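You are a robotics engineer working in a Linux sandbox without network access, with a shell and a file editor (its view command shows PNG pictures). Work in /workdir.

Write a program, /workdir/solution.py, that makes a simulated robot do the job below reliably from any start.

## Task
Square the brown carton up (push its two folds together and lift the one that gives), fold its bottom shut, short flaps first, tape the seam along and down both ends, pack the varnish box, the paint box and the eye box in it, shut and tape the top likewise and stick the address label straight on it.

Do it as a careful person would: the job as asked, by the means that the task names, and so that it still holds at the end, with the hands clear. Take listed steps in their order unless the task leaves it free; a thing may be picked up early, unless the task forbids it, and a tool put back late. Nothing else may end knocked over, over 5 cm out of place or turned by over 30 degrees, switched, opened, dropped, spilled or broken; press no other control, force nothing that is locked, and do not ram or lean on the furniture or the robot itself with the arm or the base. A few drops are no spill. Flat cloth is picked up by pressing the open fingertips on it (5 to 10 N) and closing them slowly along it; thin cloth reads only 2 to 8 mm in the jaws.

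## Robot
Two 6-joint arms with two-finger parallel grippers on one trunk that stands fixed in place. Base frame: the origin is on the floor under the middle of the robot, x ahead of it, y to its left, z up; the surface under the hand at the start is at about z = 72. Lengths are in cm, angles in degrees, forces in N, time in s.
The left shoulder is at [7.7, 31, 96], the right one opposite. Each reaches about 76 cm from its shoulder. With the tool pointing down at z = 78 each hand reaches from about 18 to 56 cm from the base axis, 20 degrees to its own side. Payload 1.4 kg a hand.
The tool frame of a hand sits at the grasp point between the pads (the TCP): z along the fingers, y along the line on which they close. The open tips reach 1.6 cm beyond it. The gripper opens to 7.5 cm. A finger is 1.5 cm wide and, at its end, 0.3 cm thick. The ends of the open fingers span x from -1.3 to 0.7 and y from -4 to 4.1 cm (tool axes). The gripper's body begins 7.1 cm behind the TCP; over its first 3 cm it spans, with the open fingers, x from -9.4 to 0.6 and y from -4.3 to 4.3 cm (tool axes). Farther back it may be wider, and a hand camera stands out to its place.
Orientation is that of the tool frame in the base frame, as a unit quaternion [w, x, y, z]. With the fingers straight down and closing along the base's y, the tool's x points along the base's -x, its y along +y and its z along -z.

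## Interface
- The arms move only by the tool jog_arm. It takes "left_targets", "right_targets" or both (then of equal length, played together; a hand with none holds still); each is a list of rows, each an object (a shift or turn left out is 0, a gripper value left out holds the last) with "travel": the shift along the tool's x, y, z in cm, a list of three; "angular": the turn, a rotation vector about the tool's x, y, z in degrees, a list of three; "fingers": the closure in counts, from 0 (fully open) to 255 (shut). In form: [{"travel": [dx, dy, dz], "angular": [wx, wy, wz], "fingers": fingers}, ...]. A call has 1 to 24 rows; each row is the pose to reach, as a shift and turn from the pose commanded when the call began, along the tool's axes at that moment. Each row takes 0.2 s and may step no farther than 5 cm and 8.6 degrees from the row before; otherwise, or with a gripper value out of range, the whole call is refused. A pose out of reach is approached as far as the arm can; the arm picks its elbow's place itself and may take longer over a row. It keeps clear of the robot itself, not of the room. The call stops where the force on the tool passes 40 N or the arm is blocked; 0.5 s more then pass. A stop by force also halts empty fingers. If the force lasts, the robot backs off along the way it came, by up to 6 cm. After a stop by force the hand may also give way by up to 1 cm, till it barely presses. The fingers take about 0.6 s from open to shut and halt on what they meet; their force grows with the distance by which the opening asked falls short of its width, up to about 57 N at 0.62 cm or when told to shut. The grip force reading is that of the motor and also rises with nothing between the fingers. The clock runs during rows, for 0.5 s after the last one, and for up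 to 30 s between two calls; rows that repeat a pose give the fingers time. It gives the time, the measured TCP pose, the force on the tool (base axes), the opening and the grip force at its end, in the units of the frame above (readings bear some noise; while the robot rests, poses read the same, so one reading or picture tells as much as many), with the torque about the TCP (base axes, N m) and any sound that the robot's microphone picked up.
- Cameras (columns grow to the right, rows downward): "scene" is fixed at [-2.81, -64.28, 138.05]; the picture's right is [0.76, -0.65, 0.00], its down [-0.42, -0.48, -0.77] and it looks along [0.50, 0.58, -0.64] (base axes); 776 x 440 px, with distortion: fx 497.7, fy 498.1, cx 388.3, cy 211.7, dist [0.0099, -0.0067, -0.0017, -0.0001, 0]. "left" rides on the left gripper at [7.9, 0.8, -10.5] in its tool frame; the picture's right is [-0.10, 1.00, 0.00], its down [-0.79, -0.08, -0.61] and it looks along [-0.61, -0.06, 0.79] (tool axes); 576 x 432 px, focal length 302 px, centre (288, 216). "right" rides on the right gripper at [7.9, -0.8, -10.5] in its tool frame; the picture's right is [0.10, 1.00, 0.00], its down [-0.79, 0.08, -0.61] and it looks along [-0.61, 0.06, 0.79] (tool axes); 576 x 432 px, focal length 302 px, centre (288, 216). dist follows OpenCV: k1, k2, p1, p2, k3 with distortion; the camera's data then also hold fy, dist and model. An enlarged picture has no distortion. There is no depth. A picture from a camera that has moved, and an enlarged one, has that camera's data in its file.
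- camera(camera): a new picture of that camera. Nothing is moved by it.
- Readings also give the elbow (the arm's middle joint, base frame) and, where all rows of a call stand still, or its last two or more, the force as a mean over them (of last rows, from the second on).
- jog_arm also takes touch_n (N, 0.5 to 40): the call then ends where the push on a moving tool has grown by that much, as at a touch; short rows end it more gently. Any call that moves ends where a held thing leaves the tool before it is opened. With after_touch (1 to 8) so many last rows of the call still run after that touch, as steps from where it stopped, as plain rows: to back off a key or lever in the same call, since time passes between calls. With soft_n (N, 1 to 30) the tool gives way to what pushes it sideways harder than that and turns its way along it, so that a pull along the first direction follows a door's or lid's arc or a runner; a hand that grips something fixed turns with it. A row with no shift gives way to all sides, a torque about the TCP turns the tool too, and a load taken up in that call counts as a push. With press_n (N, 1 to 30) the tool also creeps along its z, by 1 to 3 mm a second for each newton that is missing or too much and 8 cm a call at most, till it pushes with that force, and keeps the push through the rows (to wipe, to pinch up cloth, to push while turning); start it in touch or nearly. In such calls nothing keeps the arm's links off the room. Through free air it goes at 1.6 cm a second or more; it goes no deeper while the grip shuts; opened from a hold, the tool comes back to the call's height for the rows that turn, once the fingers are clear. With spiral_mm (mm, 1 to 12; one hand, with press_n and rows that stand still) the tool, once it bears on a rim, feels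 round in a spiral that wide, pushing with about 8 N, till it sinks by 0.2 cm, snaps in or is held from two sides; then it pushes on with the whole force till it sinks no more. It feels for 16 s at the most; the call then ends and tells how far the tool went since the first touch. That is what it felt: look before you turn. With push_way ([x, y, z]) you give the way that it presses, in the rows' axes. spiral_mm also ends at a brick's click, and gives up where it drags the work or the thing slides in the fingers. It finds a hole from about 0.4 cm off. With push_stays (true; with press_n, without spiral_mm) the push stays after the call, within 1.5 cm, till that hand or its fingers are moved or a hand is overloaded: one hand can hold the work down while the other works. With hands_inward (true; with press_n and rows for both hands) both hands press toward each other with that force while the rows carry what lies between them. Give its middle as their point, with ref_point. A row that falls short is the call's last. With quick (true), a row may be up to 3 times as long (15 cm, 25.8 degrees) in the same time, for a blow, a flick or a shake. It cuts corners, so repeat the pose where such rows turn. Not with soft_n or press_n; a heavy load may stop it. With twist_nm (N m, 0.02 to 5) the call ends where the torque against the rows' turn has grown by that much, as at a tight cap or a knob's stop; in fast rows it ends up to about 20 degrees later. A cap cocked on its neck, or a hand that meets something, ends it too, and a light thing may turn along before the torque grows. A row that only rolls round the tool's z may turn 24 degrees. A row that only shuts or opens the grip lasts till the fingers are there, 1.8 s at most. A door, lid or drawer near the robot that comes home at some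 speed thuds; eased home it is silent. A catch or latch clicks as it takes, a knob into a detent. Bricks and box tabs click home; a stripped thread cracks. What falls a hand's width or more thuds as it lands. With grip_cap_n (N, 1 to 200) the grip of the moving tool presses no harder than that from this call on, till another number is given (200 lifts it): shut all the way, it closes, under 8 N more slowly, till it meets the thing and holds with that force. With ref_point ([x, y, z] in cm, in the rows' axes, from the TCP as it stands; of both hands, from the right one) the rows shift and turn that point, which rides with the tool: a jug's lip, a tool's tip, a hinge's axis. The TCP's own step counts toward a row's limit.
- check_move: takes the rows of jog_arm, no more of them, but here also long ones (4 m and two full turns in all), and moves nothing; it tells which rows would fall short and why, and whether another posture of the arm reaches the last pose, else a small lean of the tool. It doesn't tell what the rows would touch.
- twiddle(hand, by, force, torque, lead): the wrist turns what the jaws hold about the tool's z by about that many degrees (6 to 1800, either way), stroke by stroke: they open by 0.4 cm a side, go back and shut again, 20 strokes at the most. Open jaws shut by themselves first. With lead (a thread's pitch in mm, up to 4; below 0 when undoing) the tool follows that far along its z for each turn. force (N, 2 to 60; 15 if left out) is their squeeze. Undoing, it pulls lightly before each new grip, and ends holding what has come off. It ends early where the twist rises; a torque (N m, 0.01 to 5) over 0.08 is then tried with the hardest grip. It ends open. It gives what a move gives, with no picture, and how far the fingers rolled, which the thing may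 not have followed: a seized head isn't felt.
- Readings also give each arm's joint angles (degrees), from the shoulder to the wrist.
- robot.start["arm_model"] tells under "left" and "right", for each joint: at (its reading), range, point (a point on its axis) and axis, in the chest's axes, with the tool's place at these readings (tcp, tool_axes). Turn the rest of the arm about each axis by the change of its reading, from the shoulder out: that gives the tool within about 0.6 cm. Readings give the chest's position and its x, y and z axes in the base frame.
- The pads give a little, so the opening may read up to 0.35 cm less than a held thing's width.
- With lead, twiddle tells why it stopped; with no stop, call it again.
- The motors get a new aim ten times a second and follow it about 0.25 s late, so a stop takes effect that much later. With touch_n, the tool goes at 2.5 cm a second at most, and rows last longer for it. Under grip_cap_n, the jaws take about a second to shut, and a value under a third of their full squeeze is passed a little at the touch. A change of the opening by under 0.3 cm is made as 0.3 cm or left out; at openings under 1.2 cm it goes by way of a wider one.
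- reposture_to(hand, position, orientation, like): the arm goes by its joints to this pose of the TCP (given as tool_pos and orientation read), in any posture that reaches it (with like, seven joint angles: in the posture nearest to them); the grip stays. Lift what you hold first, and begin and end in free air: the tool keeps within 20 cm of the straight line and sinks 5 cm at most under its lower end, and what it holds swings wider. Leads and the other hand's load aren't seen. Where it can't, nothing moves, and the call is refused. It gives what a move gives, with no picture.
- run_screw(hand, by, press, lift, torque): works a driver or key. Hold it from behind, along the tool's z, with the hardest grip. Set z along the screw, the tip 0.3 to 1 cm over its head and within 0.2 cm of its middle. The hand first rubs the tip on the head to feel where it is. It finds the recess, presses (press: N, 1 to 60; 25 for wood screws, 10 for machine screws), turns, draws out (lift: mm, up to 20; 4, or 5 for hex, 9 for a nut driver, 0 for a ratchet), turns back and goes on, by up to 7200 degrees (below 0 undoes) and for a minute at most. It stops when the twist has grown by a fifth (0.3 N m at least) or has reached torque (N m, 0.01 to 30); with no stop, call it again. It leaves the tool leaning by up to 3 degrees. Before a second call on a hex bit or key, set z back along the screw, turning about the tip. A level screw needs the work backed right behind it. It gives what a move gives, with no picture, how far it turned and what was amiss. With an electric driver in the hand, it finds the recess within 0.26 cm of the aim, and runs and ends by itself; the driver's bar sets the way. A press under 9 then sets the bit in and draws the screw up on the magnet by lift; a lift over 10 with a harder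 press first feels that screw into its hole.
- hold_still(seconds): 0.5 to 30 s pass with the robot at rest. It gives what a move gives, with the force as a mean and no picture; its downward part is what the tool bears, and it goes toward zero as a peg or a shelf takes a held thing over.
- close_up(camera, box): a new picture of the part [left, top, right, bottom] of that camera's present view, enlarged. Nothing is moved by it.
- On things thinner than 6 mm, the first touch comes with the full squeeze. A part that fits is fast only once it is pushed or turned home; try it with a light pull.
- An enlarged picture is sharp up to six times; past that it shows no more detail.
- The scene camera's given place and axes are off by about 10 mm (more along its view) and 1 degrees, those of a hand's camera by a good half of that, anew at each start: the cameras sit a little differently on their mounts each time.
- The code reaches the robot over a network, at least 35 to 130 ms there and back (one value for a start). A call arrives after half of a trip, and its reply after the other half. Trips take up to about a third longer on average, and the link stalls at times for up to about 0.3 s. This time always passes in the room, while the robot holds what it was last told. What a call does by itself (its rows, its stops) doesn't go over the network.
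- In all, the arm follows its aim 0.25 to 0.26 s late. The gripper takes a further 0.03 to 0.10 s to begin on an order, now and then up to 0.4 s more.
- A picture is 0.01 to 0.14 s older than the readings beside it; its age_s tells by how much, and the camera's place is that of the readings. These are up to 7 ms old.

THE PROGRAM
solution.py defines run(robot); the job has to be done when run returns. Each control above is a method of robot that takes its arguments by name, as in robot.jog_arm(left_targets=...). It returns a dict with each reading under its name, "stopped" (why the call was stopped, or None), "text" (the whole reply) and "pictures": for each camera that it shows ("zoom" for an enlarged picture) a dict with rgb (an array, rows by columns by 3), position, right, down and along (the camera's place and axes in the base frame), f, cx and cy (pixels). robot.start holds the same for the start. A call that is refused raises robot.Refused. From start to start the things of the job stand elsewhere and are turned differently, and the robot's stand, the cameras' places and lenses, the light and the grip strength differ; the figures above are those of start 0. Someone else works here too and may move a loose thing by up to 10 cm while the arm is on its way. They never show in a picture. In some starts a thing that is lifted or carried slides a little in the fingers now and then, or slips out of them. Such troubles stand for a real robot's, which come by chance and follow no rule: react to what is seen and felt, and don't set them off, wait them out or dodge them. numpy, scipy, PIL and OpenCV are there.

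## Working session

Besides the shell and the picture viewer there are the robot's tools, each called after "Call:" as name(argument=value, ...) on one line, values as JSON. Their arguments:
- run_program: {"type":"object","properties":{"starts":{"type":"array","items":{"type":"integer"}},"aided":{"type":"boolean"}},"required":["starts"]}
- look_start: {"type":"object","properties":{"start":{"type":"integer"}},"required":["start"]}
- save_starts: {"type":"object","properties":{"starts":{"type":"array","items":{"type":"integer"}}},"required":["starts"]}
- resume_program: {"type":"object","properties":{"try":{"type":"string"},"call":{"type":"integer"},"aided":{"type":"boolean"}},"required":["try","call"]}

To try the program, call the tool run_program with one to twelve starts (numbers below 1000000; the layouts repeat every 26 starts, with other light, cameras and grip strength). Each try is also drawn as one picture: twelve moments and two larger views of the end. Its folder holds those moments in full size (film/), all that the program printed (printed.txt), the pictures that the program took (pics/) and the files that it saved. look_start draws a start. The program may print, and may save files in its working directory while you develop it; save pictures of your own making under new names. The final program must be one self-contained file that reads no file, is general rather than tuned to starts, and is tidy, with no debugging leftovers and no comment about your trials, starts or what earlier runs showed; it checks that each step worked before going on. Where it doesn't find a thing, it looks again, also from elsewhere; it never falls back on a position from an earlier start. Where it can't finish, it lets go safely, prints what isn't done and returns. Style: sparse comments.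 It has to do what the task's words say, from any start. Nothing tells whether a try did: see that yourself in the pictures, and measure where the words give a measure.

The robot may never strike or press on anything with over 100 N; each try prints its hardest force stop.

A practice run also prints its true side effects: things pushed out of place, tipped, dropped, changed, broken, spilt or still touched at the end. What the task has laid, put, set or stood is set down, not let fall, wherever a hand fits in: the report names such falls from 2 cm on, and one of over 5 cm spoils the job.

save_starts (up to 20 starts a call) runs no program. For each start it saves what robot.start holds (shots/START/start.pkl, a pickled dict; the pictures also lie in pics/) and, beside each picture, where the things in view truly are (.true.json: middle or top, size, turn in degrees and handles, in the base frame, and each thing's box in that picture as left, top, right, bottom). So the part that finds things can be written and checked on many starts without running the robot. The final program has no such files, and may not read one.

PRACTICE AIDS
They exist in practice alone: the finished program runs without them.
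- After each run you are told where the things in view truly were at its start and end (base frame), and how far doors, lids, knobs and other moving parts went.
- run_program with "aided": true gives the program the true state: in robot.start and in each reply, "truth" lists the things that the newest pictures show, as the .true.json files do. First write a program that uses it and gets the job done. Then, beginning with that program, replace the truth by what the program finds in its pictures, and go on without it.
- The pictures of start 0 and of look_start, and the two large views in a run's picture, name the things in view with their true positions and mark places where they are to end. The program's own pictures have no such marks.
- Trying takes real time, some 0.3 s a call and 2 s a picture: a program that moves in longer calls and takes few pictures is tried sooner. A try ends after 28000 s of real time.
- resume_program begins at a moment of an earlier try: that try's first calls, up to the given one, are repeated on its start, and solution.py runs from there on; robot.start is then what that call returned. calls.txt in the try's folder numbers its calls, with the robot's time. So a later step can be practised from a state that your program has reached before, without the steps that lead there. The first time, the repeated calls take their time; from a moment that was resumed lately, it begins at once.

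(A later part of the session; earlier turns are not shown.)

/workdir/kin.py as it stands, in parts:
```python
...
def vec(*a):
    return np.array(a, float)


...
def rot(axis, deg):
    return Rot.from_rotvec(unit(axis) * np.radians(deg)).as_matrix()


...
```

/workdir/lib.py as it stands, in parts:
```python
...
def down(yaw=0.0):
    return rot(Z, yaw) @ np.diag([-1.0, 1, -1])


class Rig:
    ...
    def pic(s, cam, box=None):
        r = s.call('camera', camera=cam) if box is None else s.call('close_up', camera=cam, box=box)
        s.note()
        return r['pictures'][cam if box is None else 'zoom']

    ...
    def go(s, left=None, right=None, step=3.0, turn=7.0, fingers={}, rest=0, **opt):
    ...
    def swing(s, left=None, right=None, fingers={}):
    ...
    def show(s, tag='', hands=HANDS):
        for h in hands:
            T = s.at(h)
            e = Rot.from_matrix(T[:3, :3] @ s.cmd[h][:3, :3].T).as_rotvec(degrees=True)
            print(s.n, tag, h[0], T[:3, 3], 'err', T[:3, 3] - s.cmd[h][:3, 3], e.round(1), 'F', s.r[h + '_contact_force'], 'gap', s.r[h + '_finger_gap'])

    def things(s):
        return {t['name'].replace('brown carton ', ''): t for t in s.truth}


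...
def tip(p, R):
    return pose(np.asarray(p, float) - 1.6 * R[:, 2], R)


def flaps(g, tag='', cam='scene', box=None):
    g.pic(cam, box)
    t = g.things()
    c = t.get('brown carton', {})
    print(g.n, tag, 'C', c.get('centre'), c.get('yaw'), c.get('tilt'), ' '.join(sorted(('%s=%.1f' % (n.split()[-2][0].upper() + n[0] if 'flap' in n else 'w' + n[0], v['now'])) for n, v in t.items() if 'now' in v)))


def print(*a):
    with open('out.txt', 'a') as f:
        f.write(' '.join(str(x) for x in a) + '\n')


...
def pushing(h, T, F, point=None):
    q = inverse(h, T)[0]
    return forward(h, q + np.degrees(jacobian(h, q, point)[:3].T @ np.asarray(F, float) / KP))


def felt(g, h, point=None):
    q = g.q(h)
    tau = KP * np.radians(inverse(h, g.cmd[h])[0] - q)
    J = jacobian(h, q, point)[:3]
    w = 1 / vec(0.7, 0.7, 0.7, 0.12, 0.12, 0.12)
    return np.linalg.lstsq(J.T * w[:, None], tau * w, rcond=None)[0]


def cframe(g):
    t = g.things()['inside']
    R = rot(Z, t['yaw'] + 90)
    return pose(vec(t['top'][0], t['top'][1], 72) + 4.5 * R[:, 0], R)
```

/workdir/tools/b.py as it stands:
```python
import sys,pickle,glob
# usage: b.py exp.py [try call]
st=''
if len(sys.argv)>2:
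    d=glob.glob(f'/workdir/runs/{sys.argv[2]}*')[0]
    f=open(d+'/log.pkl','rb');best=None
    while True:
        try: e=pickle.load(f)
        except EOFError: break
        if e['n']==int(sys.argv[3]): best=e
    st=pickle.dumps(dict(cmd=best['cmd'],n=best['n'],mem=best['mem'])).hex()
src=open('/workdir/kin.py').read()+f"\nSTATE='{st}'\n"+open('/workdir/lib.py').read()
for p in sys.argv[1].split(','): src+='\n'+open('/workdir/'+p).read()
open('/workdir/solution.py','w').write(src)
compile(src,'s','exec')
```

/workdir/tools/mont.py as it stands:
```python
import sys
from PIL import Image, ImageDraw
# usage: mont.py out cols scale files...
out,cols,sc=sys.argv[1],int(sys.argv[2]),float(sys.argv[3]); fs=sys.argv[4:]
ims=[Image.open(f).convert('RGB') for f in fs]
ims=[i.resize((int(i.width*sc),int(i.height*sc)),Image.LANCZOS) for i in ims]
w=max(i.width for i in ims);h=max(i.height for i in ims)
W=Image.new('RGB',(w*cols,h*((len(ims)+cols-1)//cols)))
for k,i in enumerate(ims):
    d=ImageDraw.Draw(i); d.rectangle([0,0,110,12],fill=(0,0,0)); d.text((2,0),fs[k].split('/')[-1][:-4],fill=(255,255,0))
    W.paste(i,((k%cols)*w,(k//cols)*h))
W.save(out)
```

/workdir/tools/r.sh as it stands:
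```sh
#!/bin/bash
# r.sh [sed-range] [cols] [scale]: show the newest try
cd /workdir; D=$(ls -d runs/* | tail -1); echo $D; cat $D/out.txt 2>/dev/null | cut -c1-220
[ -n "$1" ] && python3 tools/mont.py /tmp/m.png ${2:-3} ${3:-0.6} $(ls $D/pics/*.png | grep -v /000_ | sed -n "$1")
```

```bash
cd /workdir; tools/r.sh '4,5p;9,10p' 4 0.6| sed 's/B[a-z]=[-0-9.]* //g; s/T[a-z]=[-0-9.]* //g; s/gap 0.0//'
```

```text
runs/012_start25
3 (12, 12, 5, 71.9) l [38.55 -7.62 74.34] err [0.58 2.31 0.86] [3.9 0.4 1. ] F [-1.2, 8.1, 6.7] 
3 (12, 12, 5, 71.9) r [ 38.73 -44.48  73.9 ] err [ 1.4  -2.3   0.52] [-4.7 -2.8  0. ] F [1.3, -4.5, 4.3] 
[ 0.82 -6.34 -7.52] [ 0.19  3.81 -2.89]
4  C [38.8, -18.1, 72.2] -90.0 0 wb=178.0 wl=2.0 wr=2.0
5 (12, 12, 15, 72) l [38.66 -8.09 74.53] err [ 0.34  8.46 -3.06] [17.2  3.2  4.1] F [1.4, 14.6, 5.9] 
5 (12, 12, 15, 72) r [ 38.32 -43.4   73.9 ] err [ 3.24 -6.56 -0.31] [-14.3  -7.6  -0.2] F [1.5, -12.9, 2.4] 
[  0.7  -15.84  -7.26] [-0.56 12.08 -2.21]
6  C [38.7, -17.3, 72.2] -90.0 0 wb=178.0 wl=2.0 wr=2.0
7 (12, 12, 21, 72) l [38.71 -8.28 74.63] err [ 0.69 11.9  -6.02] [25.3  4.7  6.7] F [-1.5, 22.1, 7.2] 
7 (12, 12, 21, 72) r [ 38.22 -43.23  73.85] err [ 4.49 -9.33 -1.27] [-21.1 -10.8   0.6] F [-0.3, -17.9, 1.6] 
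[  0.6  -21.66  -7.04] [-0.54 17.91 -1.89]
8  C [38.7, -17.3, 72.2] -90.0 0 wb=178.0 wl=2.0 wr=2.0
11 (12, 12, 21, 73) l [38.72 -8.28 74.64] err [ 0.7  11.9  -6.01] [25.3  4.7  6.7] F [-0.1, 21.9, 6.4] 
11 (12, 12, 21, 73) r [ 38.21 -43.26  74.09] err [ 4.38 -9.31 -2.03] [-21.  -10.7   0.5] F [2.0, -18.4, -2.6] 
[  0.6  -21.66  -7.04] [-1.7  17.17  3.14]
12  C [38.7, -17.3, 72.2] -90.0 0 wb=178.0 wl=2.0 wr=2.0
13 (12, 12, 21, 74.5) l [38.72 -8.28 74.64] err [ 0.7  11.9  -6.01] [25.3  4.7  6.7] F [-1.5, 20.3, 6.1] 
13 (12, 12, 21, 74.5) r [ 38.12 -43.21  75.55] err [ 4.14 -9.19 -2.08] [-20.9 -10.4   0.4] F [-0.3, -16.8, -0.9] 
[  0.6  -21.66  -7.04] [-1.64 17.21  3.29]
14  C [38.7, -17.3, 72.6] -91.0 3 wb=178.0 wl=2.0 wr=2.0
15 (12, 12, 21, 76) l [38.71 -8.28 74.64] err [ 0.69 11.9  -6.01] [25.3  4.7  6.7] F [-1.0, 21.0, 5.7] 
15 (12, 12, 21, 76) r [ 38.01 -43.08  77.18] err [ 3.88 -8.99 -1.97] [-20.5  -9.5   0.4] F [0.1, -17.7, -0.9] 
[  0.6  -21.66  -7.04] [-1.04 17.12  2.2 ]
16  C [38.6, -17.3, 73.1] -91.0 5 wb=178.0 wl=2.0 wr=2.0
19 (12, 12, 21, 78) l [38.71 -8.31 74.64] err [ 0.69 11.87 -6.01] [25.3  4.7  6.7] F [0.3, 19.6, 4.1] 
19 (12, 12, 21, 78) r [ 37.67 -42.86  79.29] err [ 3.34 -8.68 -1.88] [-20.   -8.8   0.2] F [0.5, -18.5, 0.0] 
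[  0.6  -21.61  -7.  ] [-0.59 17.05  1.53]
20  C [38.5, -17.2, 73.7] -91.0 8 wb=178.0 wl=2.0 wr=2.0
21 (12, 12, 25, 78) l [38.74 -8.47 74.67] err [ 1.14 13.93 -8.22] [30.4  5.6  8.8] F [-0.2, 23.5, 5.8] 
21 (12, 12, 25, 78) r [ 37.6  -42.72  79.58] err [  4.03 -10.34  -2.35] [-24.4 -10.9   0.7] F [-0.4, -21.1, 2.2] 
[  0.49 -25.49  -6.85] [-0.29 21.21 -0.33]
22  C [38.5, -17.2, 73.8] -91.0 9 wb=178.0 wl=2.0 wr=2.0
```

View /tmp/m.png

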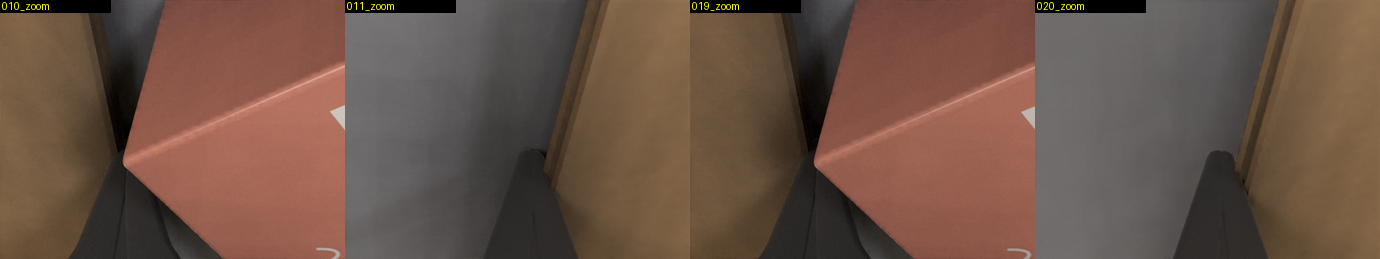

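```bash
cd /workdir; cat >> lib.py <<'E'


def counts(gap):
    return int(np.clip(round(255 * (1 - gap / 7.5)), 0, 255))
E
cat > exp/e1.py <<'E'
def run(robot):
    g = Rig(robot)
    RL, RR = rot(X, -33) @ rot(Y, -8) @ down(0), rot(X, 28) @ rot(Y, -12) @ down(0)
    g.swing(left=tip([37.5, -7.8, 85], RL), right=tip([37.5, -46.5, 85], RR), fingers=dict(left=255, right=255))
    x, y = 37.5, -9
    for gap in [1.0, 1.4, 1.8]:
        off = RR[:, 1] * (gap / 2)
        g.go(left=tip([x, y+1.7, 73], RL), right=tip(vec(x, y-37.5, 73) + off, RR), fingers=dict(right=counts(gap)), rest=3)
        g.go(left=tip([x, y+1.7, 71.7], RL), right=tip(vec(x, y-37.5, 71.7) + off, RR), rest=1)
        for F, z in [(4, 72), (10, 72), (22, 72), (22, 73.5), (26, 75.5)]:
            g.go(left=pushing('left', tip([x, y+1, 72], RL), [0, -F, -4]), right=pushing('right', tip(vec(x, y-36.2-gap, z) + off, RR), [0, F, -3 if z == 72 else 0]), step=1, turn=3, rest=1)
            g.show((gap, F, z), ['right']); print(felt(g, 'left'), felt(g, 'right')); flaps(g, cam='right', box=[230, 140, 350, 230])
            if F == 22 and z == 72: g.pic('left', [230, 140, 350, 230])
            if g.things()['right wall']['now'] > 5: return
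        g.go(left=pushing('left', tip([x, y+1, 72], RL), [0, -8, -4]), right=pushing('right', tip(vec(x, y-36.2-gap, 72) + off, RR), [0, 8, 0]), step=1, turn=3, rest=1)
        g.go(left=tip([x, y+3, 72], RL), right=tip(vec(x, y-38, 72) + off, RR), step=1)
        g.pic('right'); y = cframe(g)[1, 3] + 10.5
E
python3 tools/b.py exp/e1.py
```

```text
(no output)
```

Call:
run_program(starts=[25], aided=true)

```text
start 25: the program ran to its end; ended at 29 s after 30 calls; force stops 0; side effects: order carton is still touched; order carton back is still touched; picture: runs/013_start25/film.png
truly, at the start (base frame, cm): brown carton middle [38.8, -19.5, 72.2], turned -90.0 degrees; varnish box middle [27.7, -1.8, 74.1], turned -62.0 degrees; brown carton inside top [34.3, -19.5, 79.8], turned -90.0 degrees; paint box middle [38.4, -1.2, 73.6], turned -148.0 degrees; eye box middle [38.5, 21.2, 73.4], turned 71.0 degrees; address label middle [50.3, 7.0, 79.5], turned -90.0 degrees; brown carton left bottom flap middle [30.3, -16.5, 72.8], turned to 0.0 degrees (shut 90.0, open 0.0); brown carton front bottom flap middle [29.9, -19.5, 72.2], turned to 0.0 degrees (shut 90.0, open 0.0); brown carton left wall middle [38.8, -16.5, 72.8], turned to 2.0 degrees (shut 90.0, open 0.0); brown carton back bottom flap middle [29.9, -34.5, 73.1], turned to 0.0 degrees (shut 90.0, open 0.0); brown carton back wall middle [38.8, -34.5, 73.1], turned to 178.0 degrees (shut 90.0, open 0.0); brown carton left top flap middle [47.3, -16.5, 72.8], turned to 0.0 degrees (shut 90.0, open 0.0); brown carton right bottom flap middle [30.3, -37.5, 72.4], turned to -0.0 degrees (shut 90.0, open 0.0); brown carton front top flap middle [47.7, -19.5, 72.2], turned to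 0.0 degrees (shut 90.0, open 0.0); brown carton right wall middle [38.8, -37.5, 72.4], turned to 2.0 degrees (shut 90.0, open 0.0); brown carton back top flap middle [47.7, -34.5, 73.1], turned to 0.0 degrees (shut 90.0, open 0.0)
truly, at the end (base frame, cm): brown carton middle [38.8, -18.2, 72.2], turned -92.0 degrees; varnish box middle [27.7, -1.8, 74.1], turned -62.0 degrees; brown carton inside top [34.4, -18.0, 79.9], turned -92.0 degrees; paint box middle [38.3, 0.7, 73.6], turned -150.0 degrees; eye box middle [38.5, 21.2, 73.4], turned 71.0 degrees; address label middle [50.3, 7.0, 79.5], turned -90.0 degrees; brown carton left wall middle [38.9, -14.8, 74.7], turned to 16.4 degrees (shut 90.0, open 0.0); brown carton right wall middle [38.1, -35.9, 74.3], turned to 16.4 degrees (shut 90.0, open 0.0); brown carton left bottom flap middle [30.5, -14.5, 74.7], turned to 0.0 degrees (shut 90.0, open 0.0); brown carton right bottom flap middle [29.7, -35.6, 74.3], turned to -0.0 degrees (shut 90.0, open 0.0); brown carton back wall middle [38.3, -32.6, 76.8], turned to 163.6 degrees (shut 90.0, open 0.0); brown carton left top flap middle [47.4, -15.1, 74.7], turned to 0.0 degrees (shut 90.0, open 0.0); brown carton right top flap middle [46.6, -36.2, 74.3], turned to -0.0 degrees (shut 90.0, open 0.0); brown carton front bottom flap middle [29.9, -17.8, 72.2], turned to 0.0 degrees (shut 90.0, open 0.0); brown carton back bottom flap middle [29.4, -32.2, 76.8], turned to 0.0 degrees (shut 90.0, open 0.0); brown carton front top flap middle [47.7, -18.5, 72.2], turned to 0.1 degrees (shut 90.0, open 0.0)
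truly, parts that move: brown carton left bottom flap turns from 90 (shut) to 0 (open) degrees: 0 at the start, 0 to 0 on the way, 0 at the end; brown carton front bottom flap turns from 90 (shut) to 0 (open) degrees: 0 at the start, 0 to 0 on the way, 0 at the end; brown carton left wall turns from 90 (shut) to 0 (open) degrees: 2 at the start, 2 to 16.4 on the way, 16.4 at the end; brown carton back bottom flap turns from 90 (shut) to 0 (open) degrees: 0 at the start, 0 to 0 on the way, 0 at the end; brown carton back wall turns from 90 (shut) to 0 (open) degrees: 178 at the start, 163.6 to 178 on the way, 163.6 at the end; brown carton left top flap turns from 90 (shut) to 0 (open) degrees: 0 at the start, 0 to 0 on the way, 0 at the end; brown carton right bottom flap turns from 90 (shut) to 0 (open) degrees: -0 at the start, -0 to -0 on the way, -0 at the end; brown carton front top flap turns from 90 (shut) to 0 (open) degrees: 0 at the start, 0 to 0.1 on the way, 0.1 at the end
```

```bash
cd /workdir; tools/r.sh '3,4p;6p;10p;13p;17p' 3 0.6| sed 's/B[a-z]=[-0-9.]* //g; s/T[a-z]=[-0-9.]* //g; s/gap 0.0//'
```

```text
runs/013_start25
4 (1.0, 4, 72) r [ 37.22 -47.07  74.1 ] err [ 0.98 -2.57  0.81] [-5.  -2.5  0. ] F [-2.0, -3.3, 6.9] gap 1.01
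[-0.62 -3.19 -5.55] [ 0.9   5.62 -5.94]
5  C [38.8, -19.5, 72.2] -90.0 0 wb=178.0 wl=2.0 wr=2.0
6 (1.0, 10, 72) r [ 37.16 -46.46  74.09] err [ 2.   -5.11 -0.04] [-10.7  -5.5   0.6] F [0.3, -11.2, 6.4] gap 0.97
[-0.28 -6.58 -3.64] [ 0.63 10.42 -5.35]
7  C [38.8, -19.2, 72.2] -90.0 0 wb=178.0 wl=2.0 wr=2.0
8 (1.0, 22, 72) r [ 36.82 -45.94  73.97] err [  3.58 -10.13  -2.74] [-23.6 -12.8   3.3] F [-1.4, -19.4, 6.2] gap 0.86
[ -0.77 -17.83  -2.61] [ 0.57 21.85 -4.45]
9  C [38.8, -19.2, 72.2] -90.0 0 wb=178.0 wl=2.0 wr=2.0
11 (1.0, 22, 73.5) r [ 36.76 -45.89  74.39] err [  3.09 -10.11  -4.6 ] [-24.2 -12.4   4.1] F [0.6, -21.6, -2.0] gap 0.86
[ -0.72 -17.83  -2.66] [-0.14 20.11  3.77]
12  C [38.8, -19.2, 72.3] -90.0 0 wb=178.0 wl=2.0 wr=2.0
13 (1.0, 26, 75.5) r [ 36.59 -45.62  76.84] err [  3.15 -11.26  -5.24] [-27.7 -14.5   5.4] F [0.5, -22.9, -0.7] gap 0.82
[ -0.84 -22.06  -2.71] [ 0.37 24.45  1.78]
14  C [38.7, -19.1, 73.0] -91.0 4 wb=178.0 wl=2.0 wr=2.0
20 (1.4, 4, 72) r [ 36.77 -45.91  74.21] err [ 0.53 -1.8   0.82] [-2.6 -1.6 -0.5] F [0.8, -4.2, 4.9] gap 1.4
[-0.06 -3.63 -5.5 ] [ 0.96  4.25 -5.76]
21  C [38.9, -18.3, 72.2] -91.0 0 wb=178.0 wl=2.0 wr=2.0
22 (1.4, 10, 72) r [ 36.66 -45.65  74.17] err [ 1.51 -4.67 -0.06] [-9.6 -4.7  0.3] F [1.1, -11.2, 5.1] gap 1.36
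[-0.23 -6.7  -2.94] [ 0.85  9.97 -5.3 ]
23  C [38.9, -18.2, 72.2] -92.0 0 wb=178.0 wl=2.0 wr=2.0
24 (1.4, 22, 72) r [ 36.35 -45.11  74.11] err [ 3.14 -9.63 -2.69] [-22.2 -11.8   3. ] F [-1.8, -18.2, 4.5] gap 1.25
[ -0.63 -18.27  -2.31] [ 0.86 21.39 -4.42]
25  C [38.9, -18.2, 72.2] -92.0 0 wb=178.0 wl=2.0 wr=2.0
27 (1.4, 22, 73.5) r [ 36.36 -45.04  74.91] err [ 2.72 -9.59 -4.16] [-22.9 -11.4   3.8] F [-0.9, -19.7, -1.3] gap 1.25
[ -0.64 -18.43  -2.46] [ 0.49 20.15  1.87]
28  C [38.9, -18.2, 72.2] -92.0 0 wb=175.4 wl=4.6 wr=4.6
29 (1.4, 26, 75.5) r [ 36.1  -44.36  77.83] err [  2.69 -10.33  -4.33] [-25.5 -12.8   5.1] F [-0.4, -21.6, 3.7] gap 1.25
[ -0.75 -22.47  -2.42] [ 1.31 24.45 -1.67]
30  C [38.8, -18.2, 72.2] -92.0 0 wb=163.6 wl=16.4 wr=16.4
```

View /tmp/m.png

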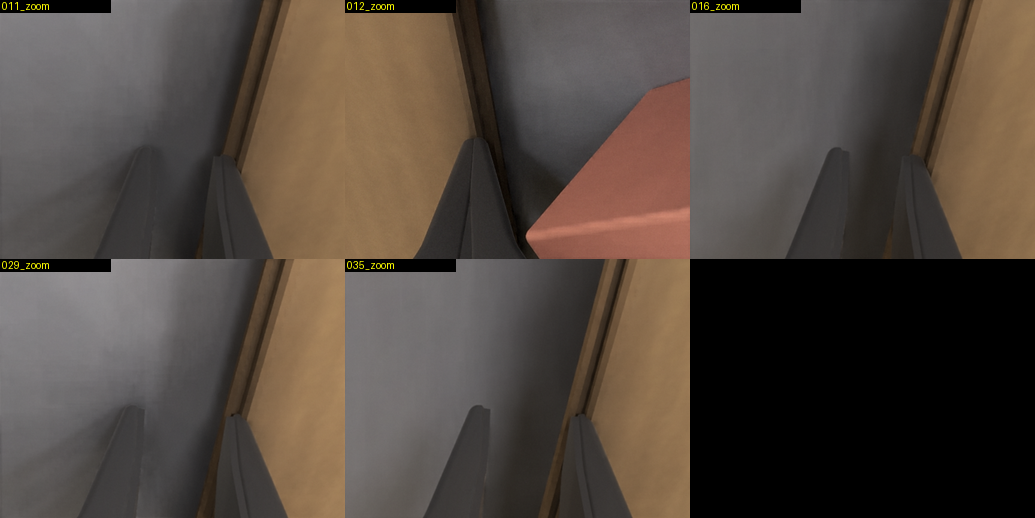

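```bash
cd /workdir; ls; cat kin.py; cat lib.py; ls exp tools runs
```

```text
exp
kin.py
lib.py
pics
runs
shots
solution.py
start0
tools
import numpy as np
from scipy.spatial.transform import Rotation as Rot

SIDE = {'left': 1.0, 'right': -1.0}
LOW = np.array([-148, -88, 2, -88, 2, -118.0])
HIGH = np.array([173, 118, 175, 88, 178, 118.0])


def vec(*a):
    return np.array(a, float)


def unit(v):
    v = np.asarray(v, float)
    return v / np.linalg.norm(v)


def rot(axis, deg):
    return Rot.from_rotvec(unit(axis) * np.radians(deg)).as_matrix()


X, Y, Z = np.eye(3)
HAND0 = np.array([[0, 0, 1.0], [0, 1, 0], [-1, 0, 0]])


def pose(p, R=np.eye(3)):
    T = np.eye(4)
    T[:3, :3], T[:3, 3] = R, p
    return T


def axes(z, x):
    z = unit(z)
    x = unit(x - np.dot(x, z) * z)
    return np.column_stack([x, np.cross(z, x), z])


def forward(hand, q, links=False):
    s = SIDE[hand]
    R1 = rot(Z, -s * q[0])
    p2 = vec(6, 30 * s, 96) + R1 @ vec(2, 0, 0)
    p3 = p2 + R1 @ rot(Y, q[1]) @ vec(0, 0, 26.4)
    p4 = p3 + R1 @ rot(Y, q[1] + q[2] - 90) @ vec(24.5, 0, 6)
    R4 = R1 @ rot(Y, q[1] + q[2] + q[3] - 90)
    p5 = p4 + R4 @ vec(7.4, 0, 0)
    R = R4 @ rot(Z, s * (q[4] - 90)) @ rot(X, -s * q[5]) @ HAND0
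    T = pose(p5 + R @ vec(4.4, 0, 16.63), R)
    return (T, [p2, p3, p4, p5]) if links else T


def inverse(hand, T):
    """Joint angles and their least distance from a limit (negative: out of reach)."""
    s = SIDE[hand]
    w = T[:3, 3] - T[:3, :3] @ vec(4.4, 0, 16.63) - vec(6, 30 * s, 96)
    yaw = np.degrees(np.arctan2(w[1], w[0]))
    M = rot(Z, -yaw) @ T[:3, :3] @ HAND0.T
    pitch, side, roll = Rot.from_matrix(M).as_euler('YZX', degrees=True)
    a = np.radians(pitch)
    r, h = np.hypot(w[0], w[1]) - 2 - 7.4 * np.cos(a), w[2] + 7.4 * np.sin(a)
    d, fore = np.hypot(r, h), np.hypot(24.5, 6)
    c = (d * d - 26.4 ** 2 - fore ** 2) / (2 * 26.4 * fore)
    bend = np.arccos(np.clip(c, -1, 1))
    q2 = np.degrees(np.arctan2(r, h) - np.arctan2(fore * np.sin(bend), 26.4 + fore * np.cos(bend)))
    q3 = np.degrees(bend + np.arctan2(6, 24.5))
    q = vec(-s * yaw, q2, q3, pitch - q2 - q3 + 90, 90 + s * side, -s * roll)
    room = min((q - LOW).min(), (HIGH - q).min(), (26.4 + fore - 0.3 - d) * 8)
    return q, room
import pickle, json
np.set_printoptions(precision=2, suppress=True, linewidth=160)
HANDS = ('left', 'right')


def read_pose(r, hand):
    return pose(r[hand + '_tool_pos'], Rot.from_quat(r[hand + '_orientation'], scalar_first=True).as_matrix())


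def gap_between(A, B):
    return np.linalg.norm(A[:3, 3] - B[:3, 3]), np.degrees(Rot.from_matrix(A[:3, :3].T @ B[:3, :3]).magnitude())


def blend(A, B, t):
    w = Rot.from_matrix(A[:3, :3].T @ B[:3, :3]).as_rotvec()
    return pose(A[:3, 3] + t * (B[:3, 3] - A[:3, 3]), A[:3, :3] @ Rot.from_rotvec(w * t).as_matrix())


def shifted(T, d):
    return pose(T[:3, 3] + d, T[:3, :3])


def down(yaw=0.0):
    return rot(Z, yaw) @ np.diag([-1.0, 1, -1])


class Rig:
    def __init__(s, robot):
        s.robot, s.r, s.n, s.log = robot, robot.start, 0, []
        s.cmd = {h: read_pose(s.r, h) for h in HANDS}
        s.mem = {}
        if STATE:
            st = pickle.loads(bytes.fromhex(STATE))
            s.cmd, s.n, s.mem = st['cmd'], st['n'], st['mem']
        s.truth = s.r.get('truth')

    def call(s, name, **k):
        r = getattr(s.robot, name)(**k)
        s.n += 1
        if 'left_tool_pos' in r and 'right_tool_pos' in r:
            s.r = r
        if r.get('truth'):
            s.truth = r['truth']
        s.last = r
        return r

    def note(s):
        r = {k: v for k, v in s.last.items() if k != 'pictures'}
        pics = {c: {k: v for k, v in p.items() if k != 'rgb'} for c, p in s.last.get('pictures', {}).items()}
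        with open('log.pkl', 'ab') as f:
            pickle.dump(dict(n=s.n, cmd=s.cmd, mem=s.mem, r=r, pics=pics, state={k: v for k, v in s.r.items() if k != 'pictures'}), f)

    def at(s, h):
        return read_pose(s.r, h)

    def q(s, h):
        return np.array(s.r[h + '_joint angles'])[[0, 1, 3, 4, 5, 6]]

    def pic(s, cam, box=None):
        r = s.call('camera', camera=cam) if box is None else s.call('close_up', camera=cam, box=box)
        s.note()
        return r['pictures'][cam if box is None else 'zoom']

    def play(s, paths, fingers={}, **opt):
        n = max(len(p) for p in paths.values())
        for i in range(0, n, 24):
            k = {}
            for h, p in paths.items():
                p = (list(p) + [p[-1]] * n)[:n][i:i + 24]
                C, rows = s.cmd[h], []
                for T in p:
                    D = np.linalg.inv(C) @ T
                    row = dict(travel=D[:3, 3].tolist(), angular=Rot.from_matrix(D[:3, :3]).as_rotvec(degrees=True).tolist())
                    if h in fingers:
                        row['fingers'] = fingers[h]
                    rows.append(row)
                k[h + '_targets'] = rows
                s.cmd[h] = p[-1]
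            r = s.call('jog_arm', **k, **opt)
            if r['stopped']:
                print('STOP', s.n, r['stopped'])
                for h in paths:
                    s.cmd[h] = s.at(h)
            s.note()
            if r['stopped']:
                return r['stopped']

    def go(s, left=None, right=None, step=3.0, turn=7.0, fingers={}, rest=0, **opt):
        goal = {h: T for h, T in zip(HANDS, (left, right)) if T is not None}
        n = 1
        for h, T in goal.items():
            d, a = gap_between(s.cmd[h], T)
            n = max(n, int(np.ceil(d / step)), int(np.ceil(a / turn)))
            if inverse(h, T)[1] < 0:
                print('REACH', h, *inverse(h, T))
        return s.play({h: [blend(s.cmd[h], T, (i + 1) / n) for i in range(n)] + [T] * rest for h, T in goal.items()}, fingers, **opt)

    def swing(s, left=None, right=None, fingers={}):
        goal = {h: T for h, T in zip(HANDS, (left, right)) if T is not None}
        qs = {h: (inverse(h, s.cmd[h])[0], inverse(h, T)[0]) for h, T in goal.items()}
        for h, T in goal.items():
            if inverse(h, T)[1] < 0:
                print('REACH', h, *inverse(h, T))
        n = 1
        while True:
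            P = {h: [forward(h, a + (b - a) * i / n) for i in range(n + 1)] for h, (a, b) in qs.items()}
            if all(np.all(np.array(gap_between(p[i], p[i + 1])) < (4, 7.5)) for p in P.values() for i in range(n)):
                return s.play({h: p[1:] for h, p in P.items()}, fingers)
            n += 1

    def grip(s, h, counts, rows=4, **opt):
        return s.play({h: [s.cmd[h]] * rows}, {h: counts}, **opt)

    def show(s, tag='', hands=HANDS):
        for h in hands:
            T = s.at(h)
            e = Rot.from_matrix(T[:3, :3] @ s.cmd[h][:3, :3].T).as_rotvec(degrees=True)
            print(s.n, tag, h[0], T[:3, 3], 'err', T[:3, 3] - s.cmd[h][:3, 3], e.round(1), 'F', s.r[h + '_contact_force'], 'gap', s.r[h + '_finger_gap'])

    def things(s):
        return {t['name'].replace('brown carton ', ''): t for t in s.truth}


def project(p, P):
    d = np.asarray(P, float) - p['position']
    z = d @ p['along']
    return np.stack([p['cx'] + p['f'] * (d @ p['right']) / z, p['cy'] + p['f'] * (d @ p['down']) / z], -1)


def zoom_at(g, cam, P, half):
    p = g.pic(cam)
    u, v = project(p, P)
    H, W = p['rgb'].shape[:2]
    hv = half * H / W
    u, v = np.clip(u, half, W - half), np.clip(v, hv, H - hv)
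    return g.pic(cam, [float(u - half), float(v - hv), float(u + half), float(v + hv)])


def tip(p, R):
    return pose(np.asarray(p, float) - 1.6 * R[:, 2], R)


def flaps(g, tag='', cam='scene', box=None):
    g.pic(cam, box)
    t = g.things()
    c = t.get('brown carton', {})
    print(g.n, tag, 'C', c.get('centre'), c.get('yaw'), c.get('tilt'), ' '.join(sorted(('%s=%.1f' % (n.split()[-2][0].upper() + n[0] if 'flap' in n else 'w' + n[0], v['now'])) for n, v in t.items() if 'now' in v)))


def print(*a):
    with open('out.txt', 'a') as f:
        f.write(' '.join(str(x) for x in a) + '\n')


KP = vec(80, 80, 80, 10, 10, 10)


def jacobian(h, q, point=None):
    T = forward(h, q)
    point = T[:3, 3] if point is None else point
    local = T[:3, :3].T @ (point - T[:3, 3])
    J = np.zeros((6, 6))
    for j in range(6):
        D = forward(h, q + 0.01 * np.eye(6)[j])
        J[:3, j] = (D[:3, 3] + D[:3, :3] @ local - point) / 100 / np.radians(0.01)
        J[3:, j] = Rot.from_matrix(D[:3, :3] @ T[:3, :3].T).as_rotvec() / np.radians(0.01)
    return J


def pushing(h, T, F, point=None):
    q = inverse(h, T)[0]
    return forward(h, q + np.degrees(jacobian(h, q, point)[:3].T @ np.asarray(F, float) / KP))


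def felt(g, h, point=None):
    q = g.q(h)
    tau = KP * np.radians(inverse(h, g.cmd[h])[0] - q)
    J = jacobian(h, q, point)[:3]
    w = 1 / vec(0.7, 0.7, 0.7, 0.12, 0.12, 0.12)
    return np.linalg.lstsq(J.T * w[:, None], tau * w, rcond=None)[0]


def cframe(g):
    t = g.things()['inside']
    R = rot(Z, t['yaw'] + 90)
    return pose(vec(t['top'][0], t['top'][1], 72) + 4.5 * R[:, 0], R)


def counts(gap):
    return int(np.clip(round(255 * (1 - gap / 7.5)), 0, 255))
exp:
e1.py

runs:
003_start25
004_start25
005_start25
006_start25
007_start25
008_start25
009_start25
010_start9
011_start9
012_start25
013_start25

tools:
b.py
mont.py
r.sh
vt.py
```

```bash
cd /workdir; cat tools/b.py tools/r.sh tools/mont.py tools/vt.py; ls -t exp | head; cat exp/$(ls -t exp | head -1)
```

```text
import sys,pickle,glob
# usage: b.py exp.py [try call]
st=''
if len(sys.argv)>2:
    d=glob.glob(f'/workdir/runs/{sys.argv[2]}*')[0]
    f=open(d+'/log.pkl','rb');best=None
    while True:
        try: e=pickle.load(f)
        except EOFError: break
        if e['n']==int(sys.argv[3]): best=e
    st=pickle.dumps(dict(cmd=best['cmd'],n=best['n'],mem=best['mem'])).hex()
src=open('/workdir/kin.py').read()+f"\nSTATE='{st}'\n"+open('/workdir/lib.py').read()
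for p in sys.argv[1].split(','): src+='\n'+open('/workdir/'+p).read()
open('/workdir/solution.py','w').write(src)
compile(src,'s','exec')
#!/bin/bash
# r.sh [sed-range] [cols] [scale]: show the newest try
cd /workdir; D=$(ls -d runs/* | tail -1); echo $D; cat $D/out.txt 2>/dev/null | cut -c1-220
[ -n "$1" ] && python3 tools/mont.py /tmp/m.png ${2:-3} ${3:-0.6} $(ls $D/pics/*.png | grep -v /000_ | sed -n "$1")
import sys
from PIL import Image, ImageDraw
# usage: mont.py out cols scale files...
out,cols,sc=sys.argv[1],int(sys.argv[2]),float(sys.argv[3]); fs=sys.argv[4:]
ims=[Image.open(f).convert('RGB') for f in fs]
ims=[i.resize((int(i.width*sc),int(i.height*sc)),Image.LANCZOS) for i in ims]
w=max(i.width for i in ims);h=max(i.height for i in ims)
W=Image.new('RGB',(w*cols,h*((len(ims)+cols-1)//cols)))
for k,i in enumerate(ims):
    d=ImageDraw.Draw(i); d.rectangle([0,0,110,12],fill=(0,0,0)); d.text((2,0),fs[k].split('/')[-1][:-4],fill=(255,255,0))
    W.paste(i,((k%cols)*w,(k//cols)*h))
W.save(out)
import json,glob,pickle,sys,numpy as np,cv2
sys.path.insert(0,'/workdir')
from kin import *
np.set_printoptions(precision=2,suppress=True,linewidth=160)
def loadpic(f):
    f=glob.glob(f)[0]
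    p={k:(np.array(v) if isinstance(v,list) else v) for k,v in json.load(open(f[:-4]+'.json')).items()}
    p['rgb']=cv2.imread(f)[:,:,::-1].copy(); return p
def proj(p,P):
    d=np.asarray(P,float)-p['position'];z=d@p['along']
    x,y=(d@p['right'])/z,(d@p['down'])/z
    if 'dist' in p:
        k1,k2,p1,p2,k3=p['dist'];r=x*x+y*y;s=1+k1*r+k2*r*r+k3*r**3
        x,y=x*s+2*p1*x*y+p2*(r+2*x*x),y*s+p1*(r+2*y*y)+2*p2*x*y
    return np.stack([p['cx']+p['f']*x,p['cy']+p.get('fy',p['f'])*y],-1)
def ortho(p,O,U,V,w,h,k=20):
    a,b=np.meshgrid((np.arange(int(w*k))/k-w/2),-(np.arange(int(h*k))/k-h/2))
    P=np.asarray(O)+a[...,None]*U+b[...,None]*V
    m=proj(p,P).astype(np.float32)
    im=cv2.remap(p['rgb'],m[...,0],m[...,1],cv2.INTER_LINEAR)
    return im
def grid(im,w,h,k,step=2):
    im=im.copy()
    for a in range(-int(w/2)//step*step+step,int(w/2)+1,step):
        for b in range(-int(h/2)//step*step+step,int(h/2)+1,step):
            cv2.circle(im,(int((a+w/2)*k),int((h/2-b)*k)),2 if a%10==0 or b%10==0 else 1,(0,255,255) if a and b else (0,255,0),-1)
    return im
def save(f,im): cv2.imwrite(f,im[:,:,::-1])
def log(t):
    f=open(glob.glob(f'/workdir/runs/{t}*')[0]+'/log.pkl','rb');L=[]
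    while True:
        try: L.append(pickle.load(f))
        except EOFError: return L
e1.py
def run(robot):
    g = Rig(robot)
    RL, RR = rot(X, -33) @ rot(Y, -8) @ down(0), rot(X, 28) @ rot(Y, -12) @ down(0)
    g.swing(left=tip([37.5, -7.8, 85], RL), right=tip([37.5, -46.5, 85], RR), fingers=dict(left=255, right=255))
    x, y = 37.5, -9
    for gap in [1.0, 1.4, 1.8]:
        off = RR[:, 1] * (gap / 2)
        g.go(left=tip([x, y+1.7, 73], RL), right=tip(vec(x, y-37.5, 73) + off, RR), fingers=dict(right=counts(gap)), rest=3)
        g.go(left=tip([x, y+1.7, 71.7], RL), right=tip(vec(x, y-37.5, 71.7) + off, RR), rest=1)
        for F, z in [(4, 72), (10, 72), (22, 72), (22, 73.5), (26, 75.5)]:
            g.go(left=pushing('left', tip([x, y+1, 72], RL), [0, -F, -4]), right=pushing('right', tip(vec(x, y-36.2-gap, z) + off, RR), [0, F, -3 if z == 72 else 0]), step=1, turn=3, rest=1)
            g.show((gap, F, z), ['right']); print(felt(g, 'left'), felt(g, 'right')); flaps(g, cam='right', box=[230, 140, 350, 230])
            if F == 22 and z == 72: g.pic('left', [230, 140, 350, 230])
            if g.things()['right wall']['now'] > 5: return
        g.go(left=pushing('left', tip([x, y+1, 72], RL), [0, -8, -4]), right=pushing('right', tip(vec(x, y-36.2-gap, 72) + off, RR), [0, 8, 0]), step=1, turn=3, rest=1)
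        g.go(left=tip([x, y+3, 72], RL), right=tip(vec(x, y-38, 72) + off, RR), step=1)
        g.pic('right'); y = cframe(g)[1, 3] + 10.5
```

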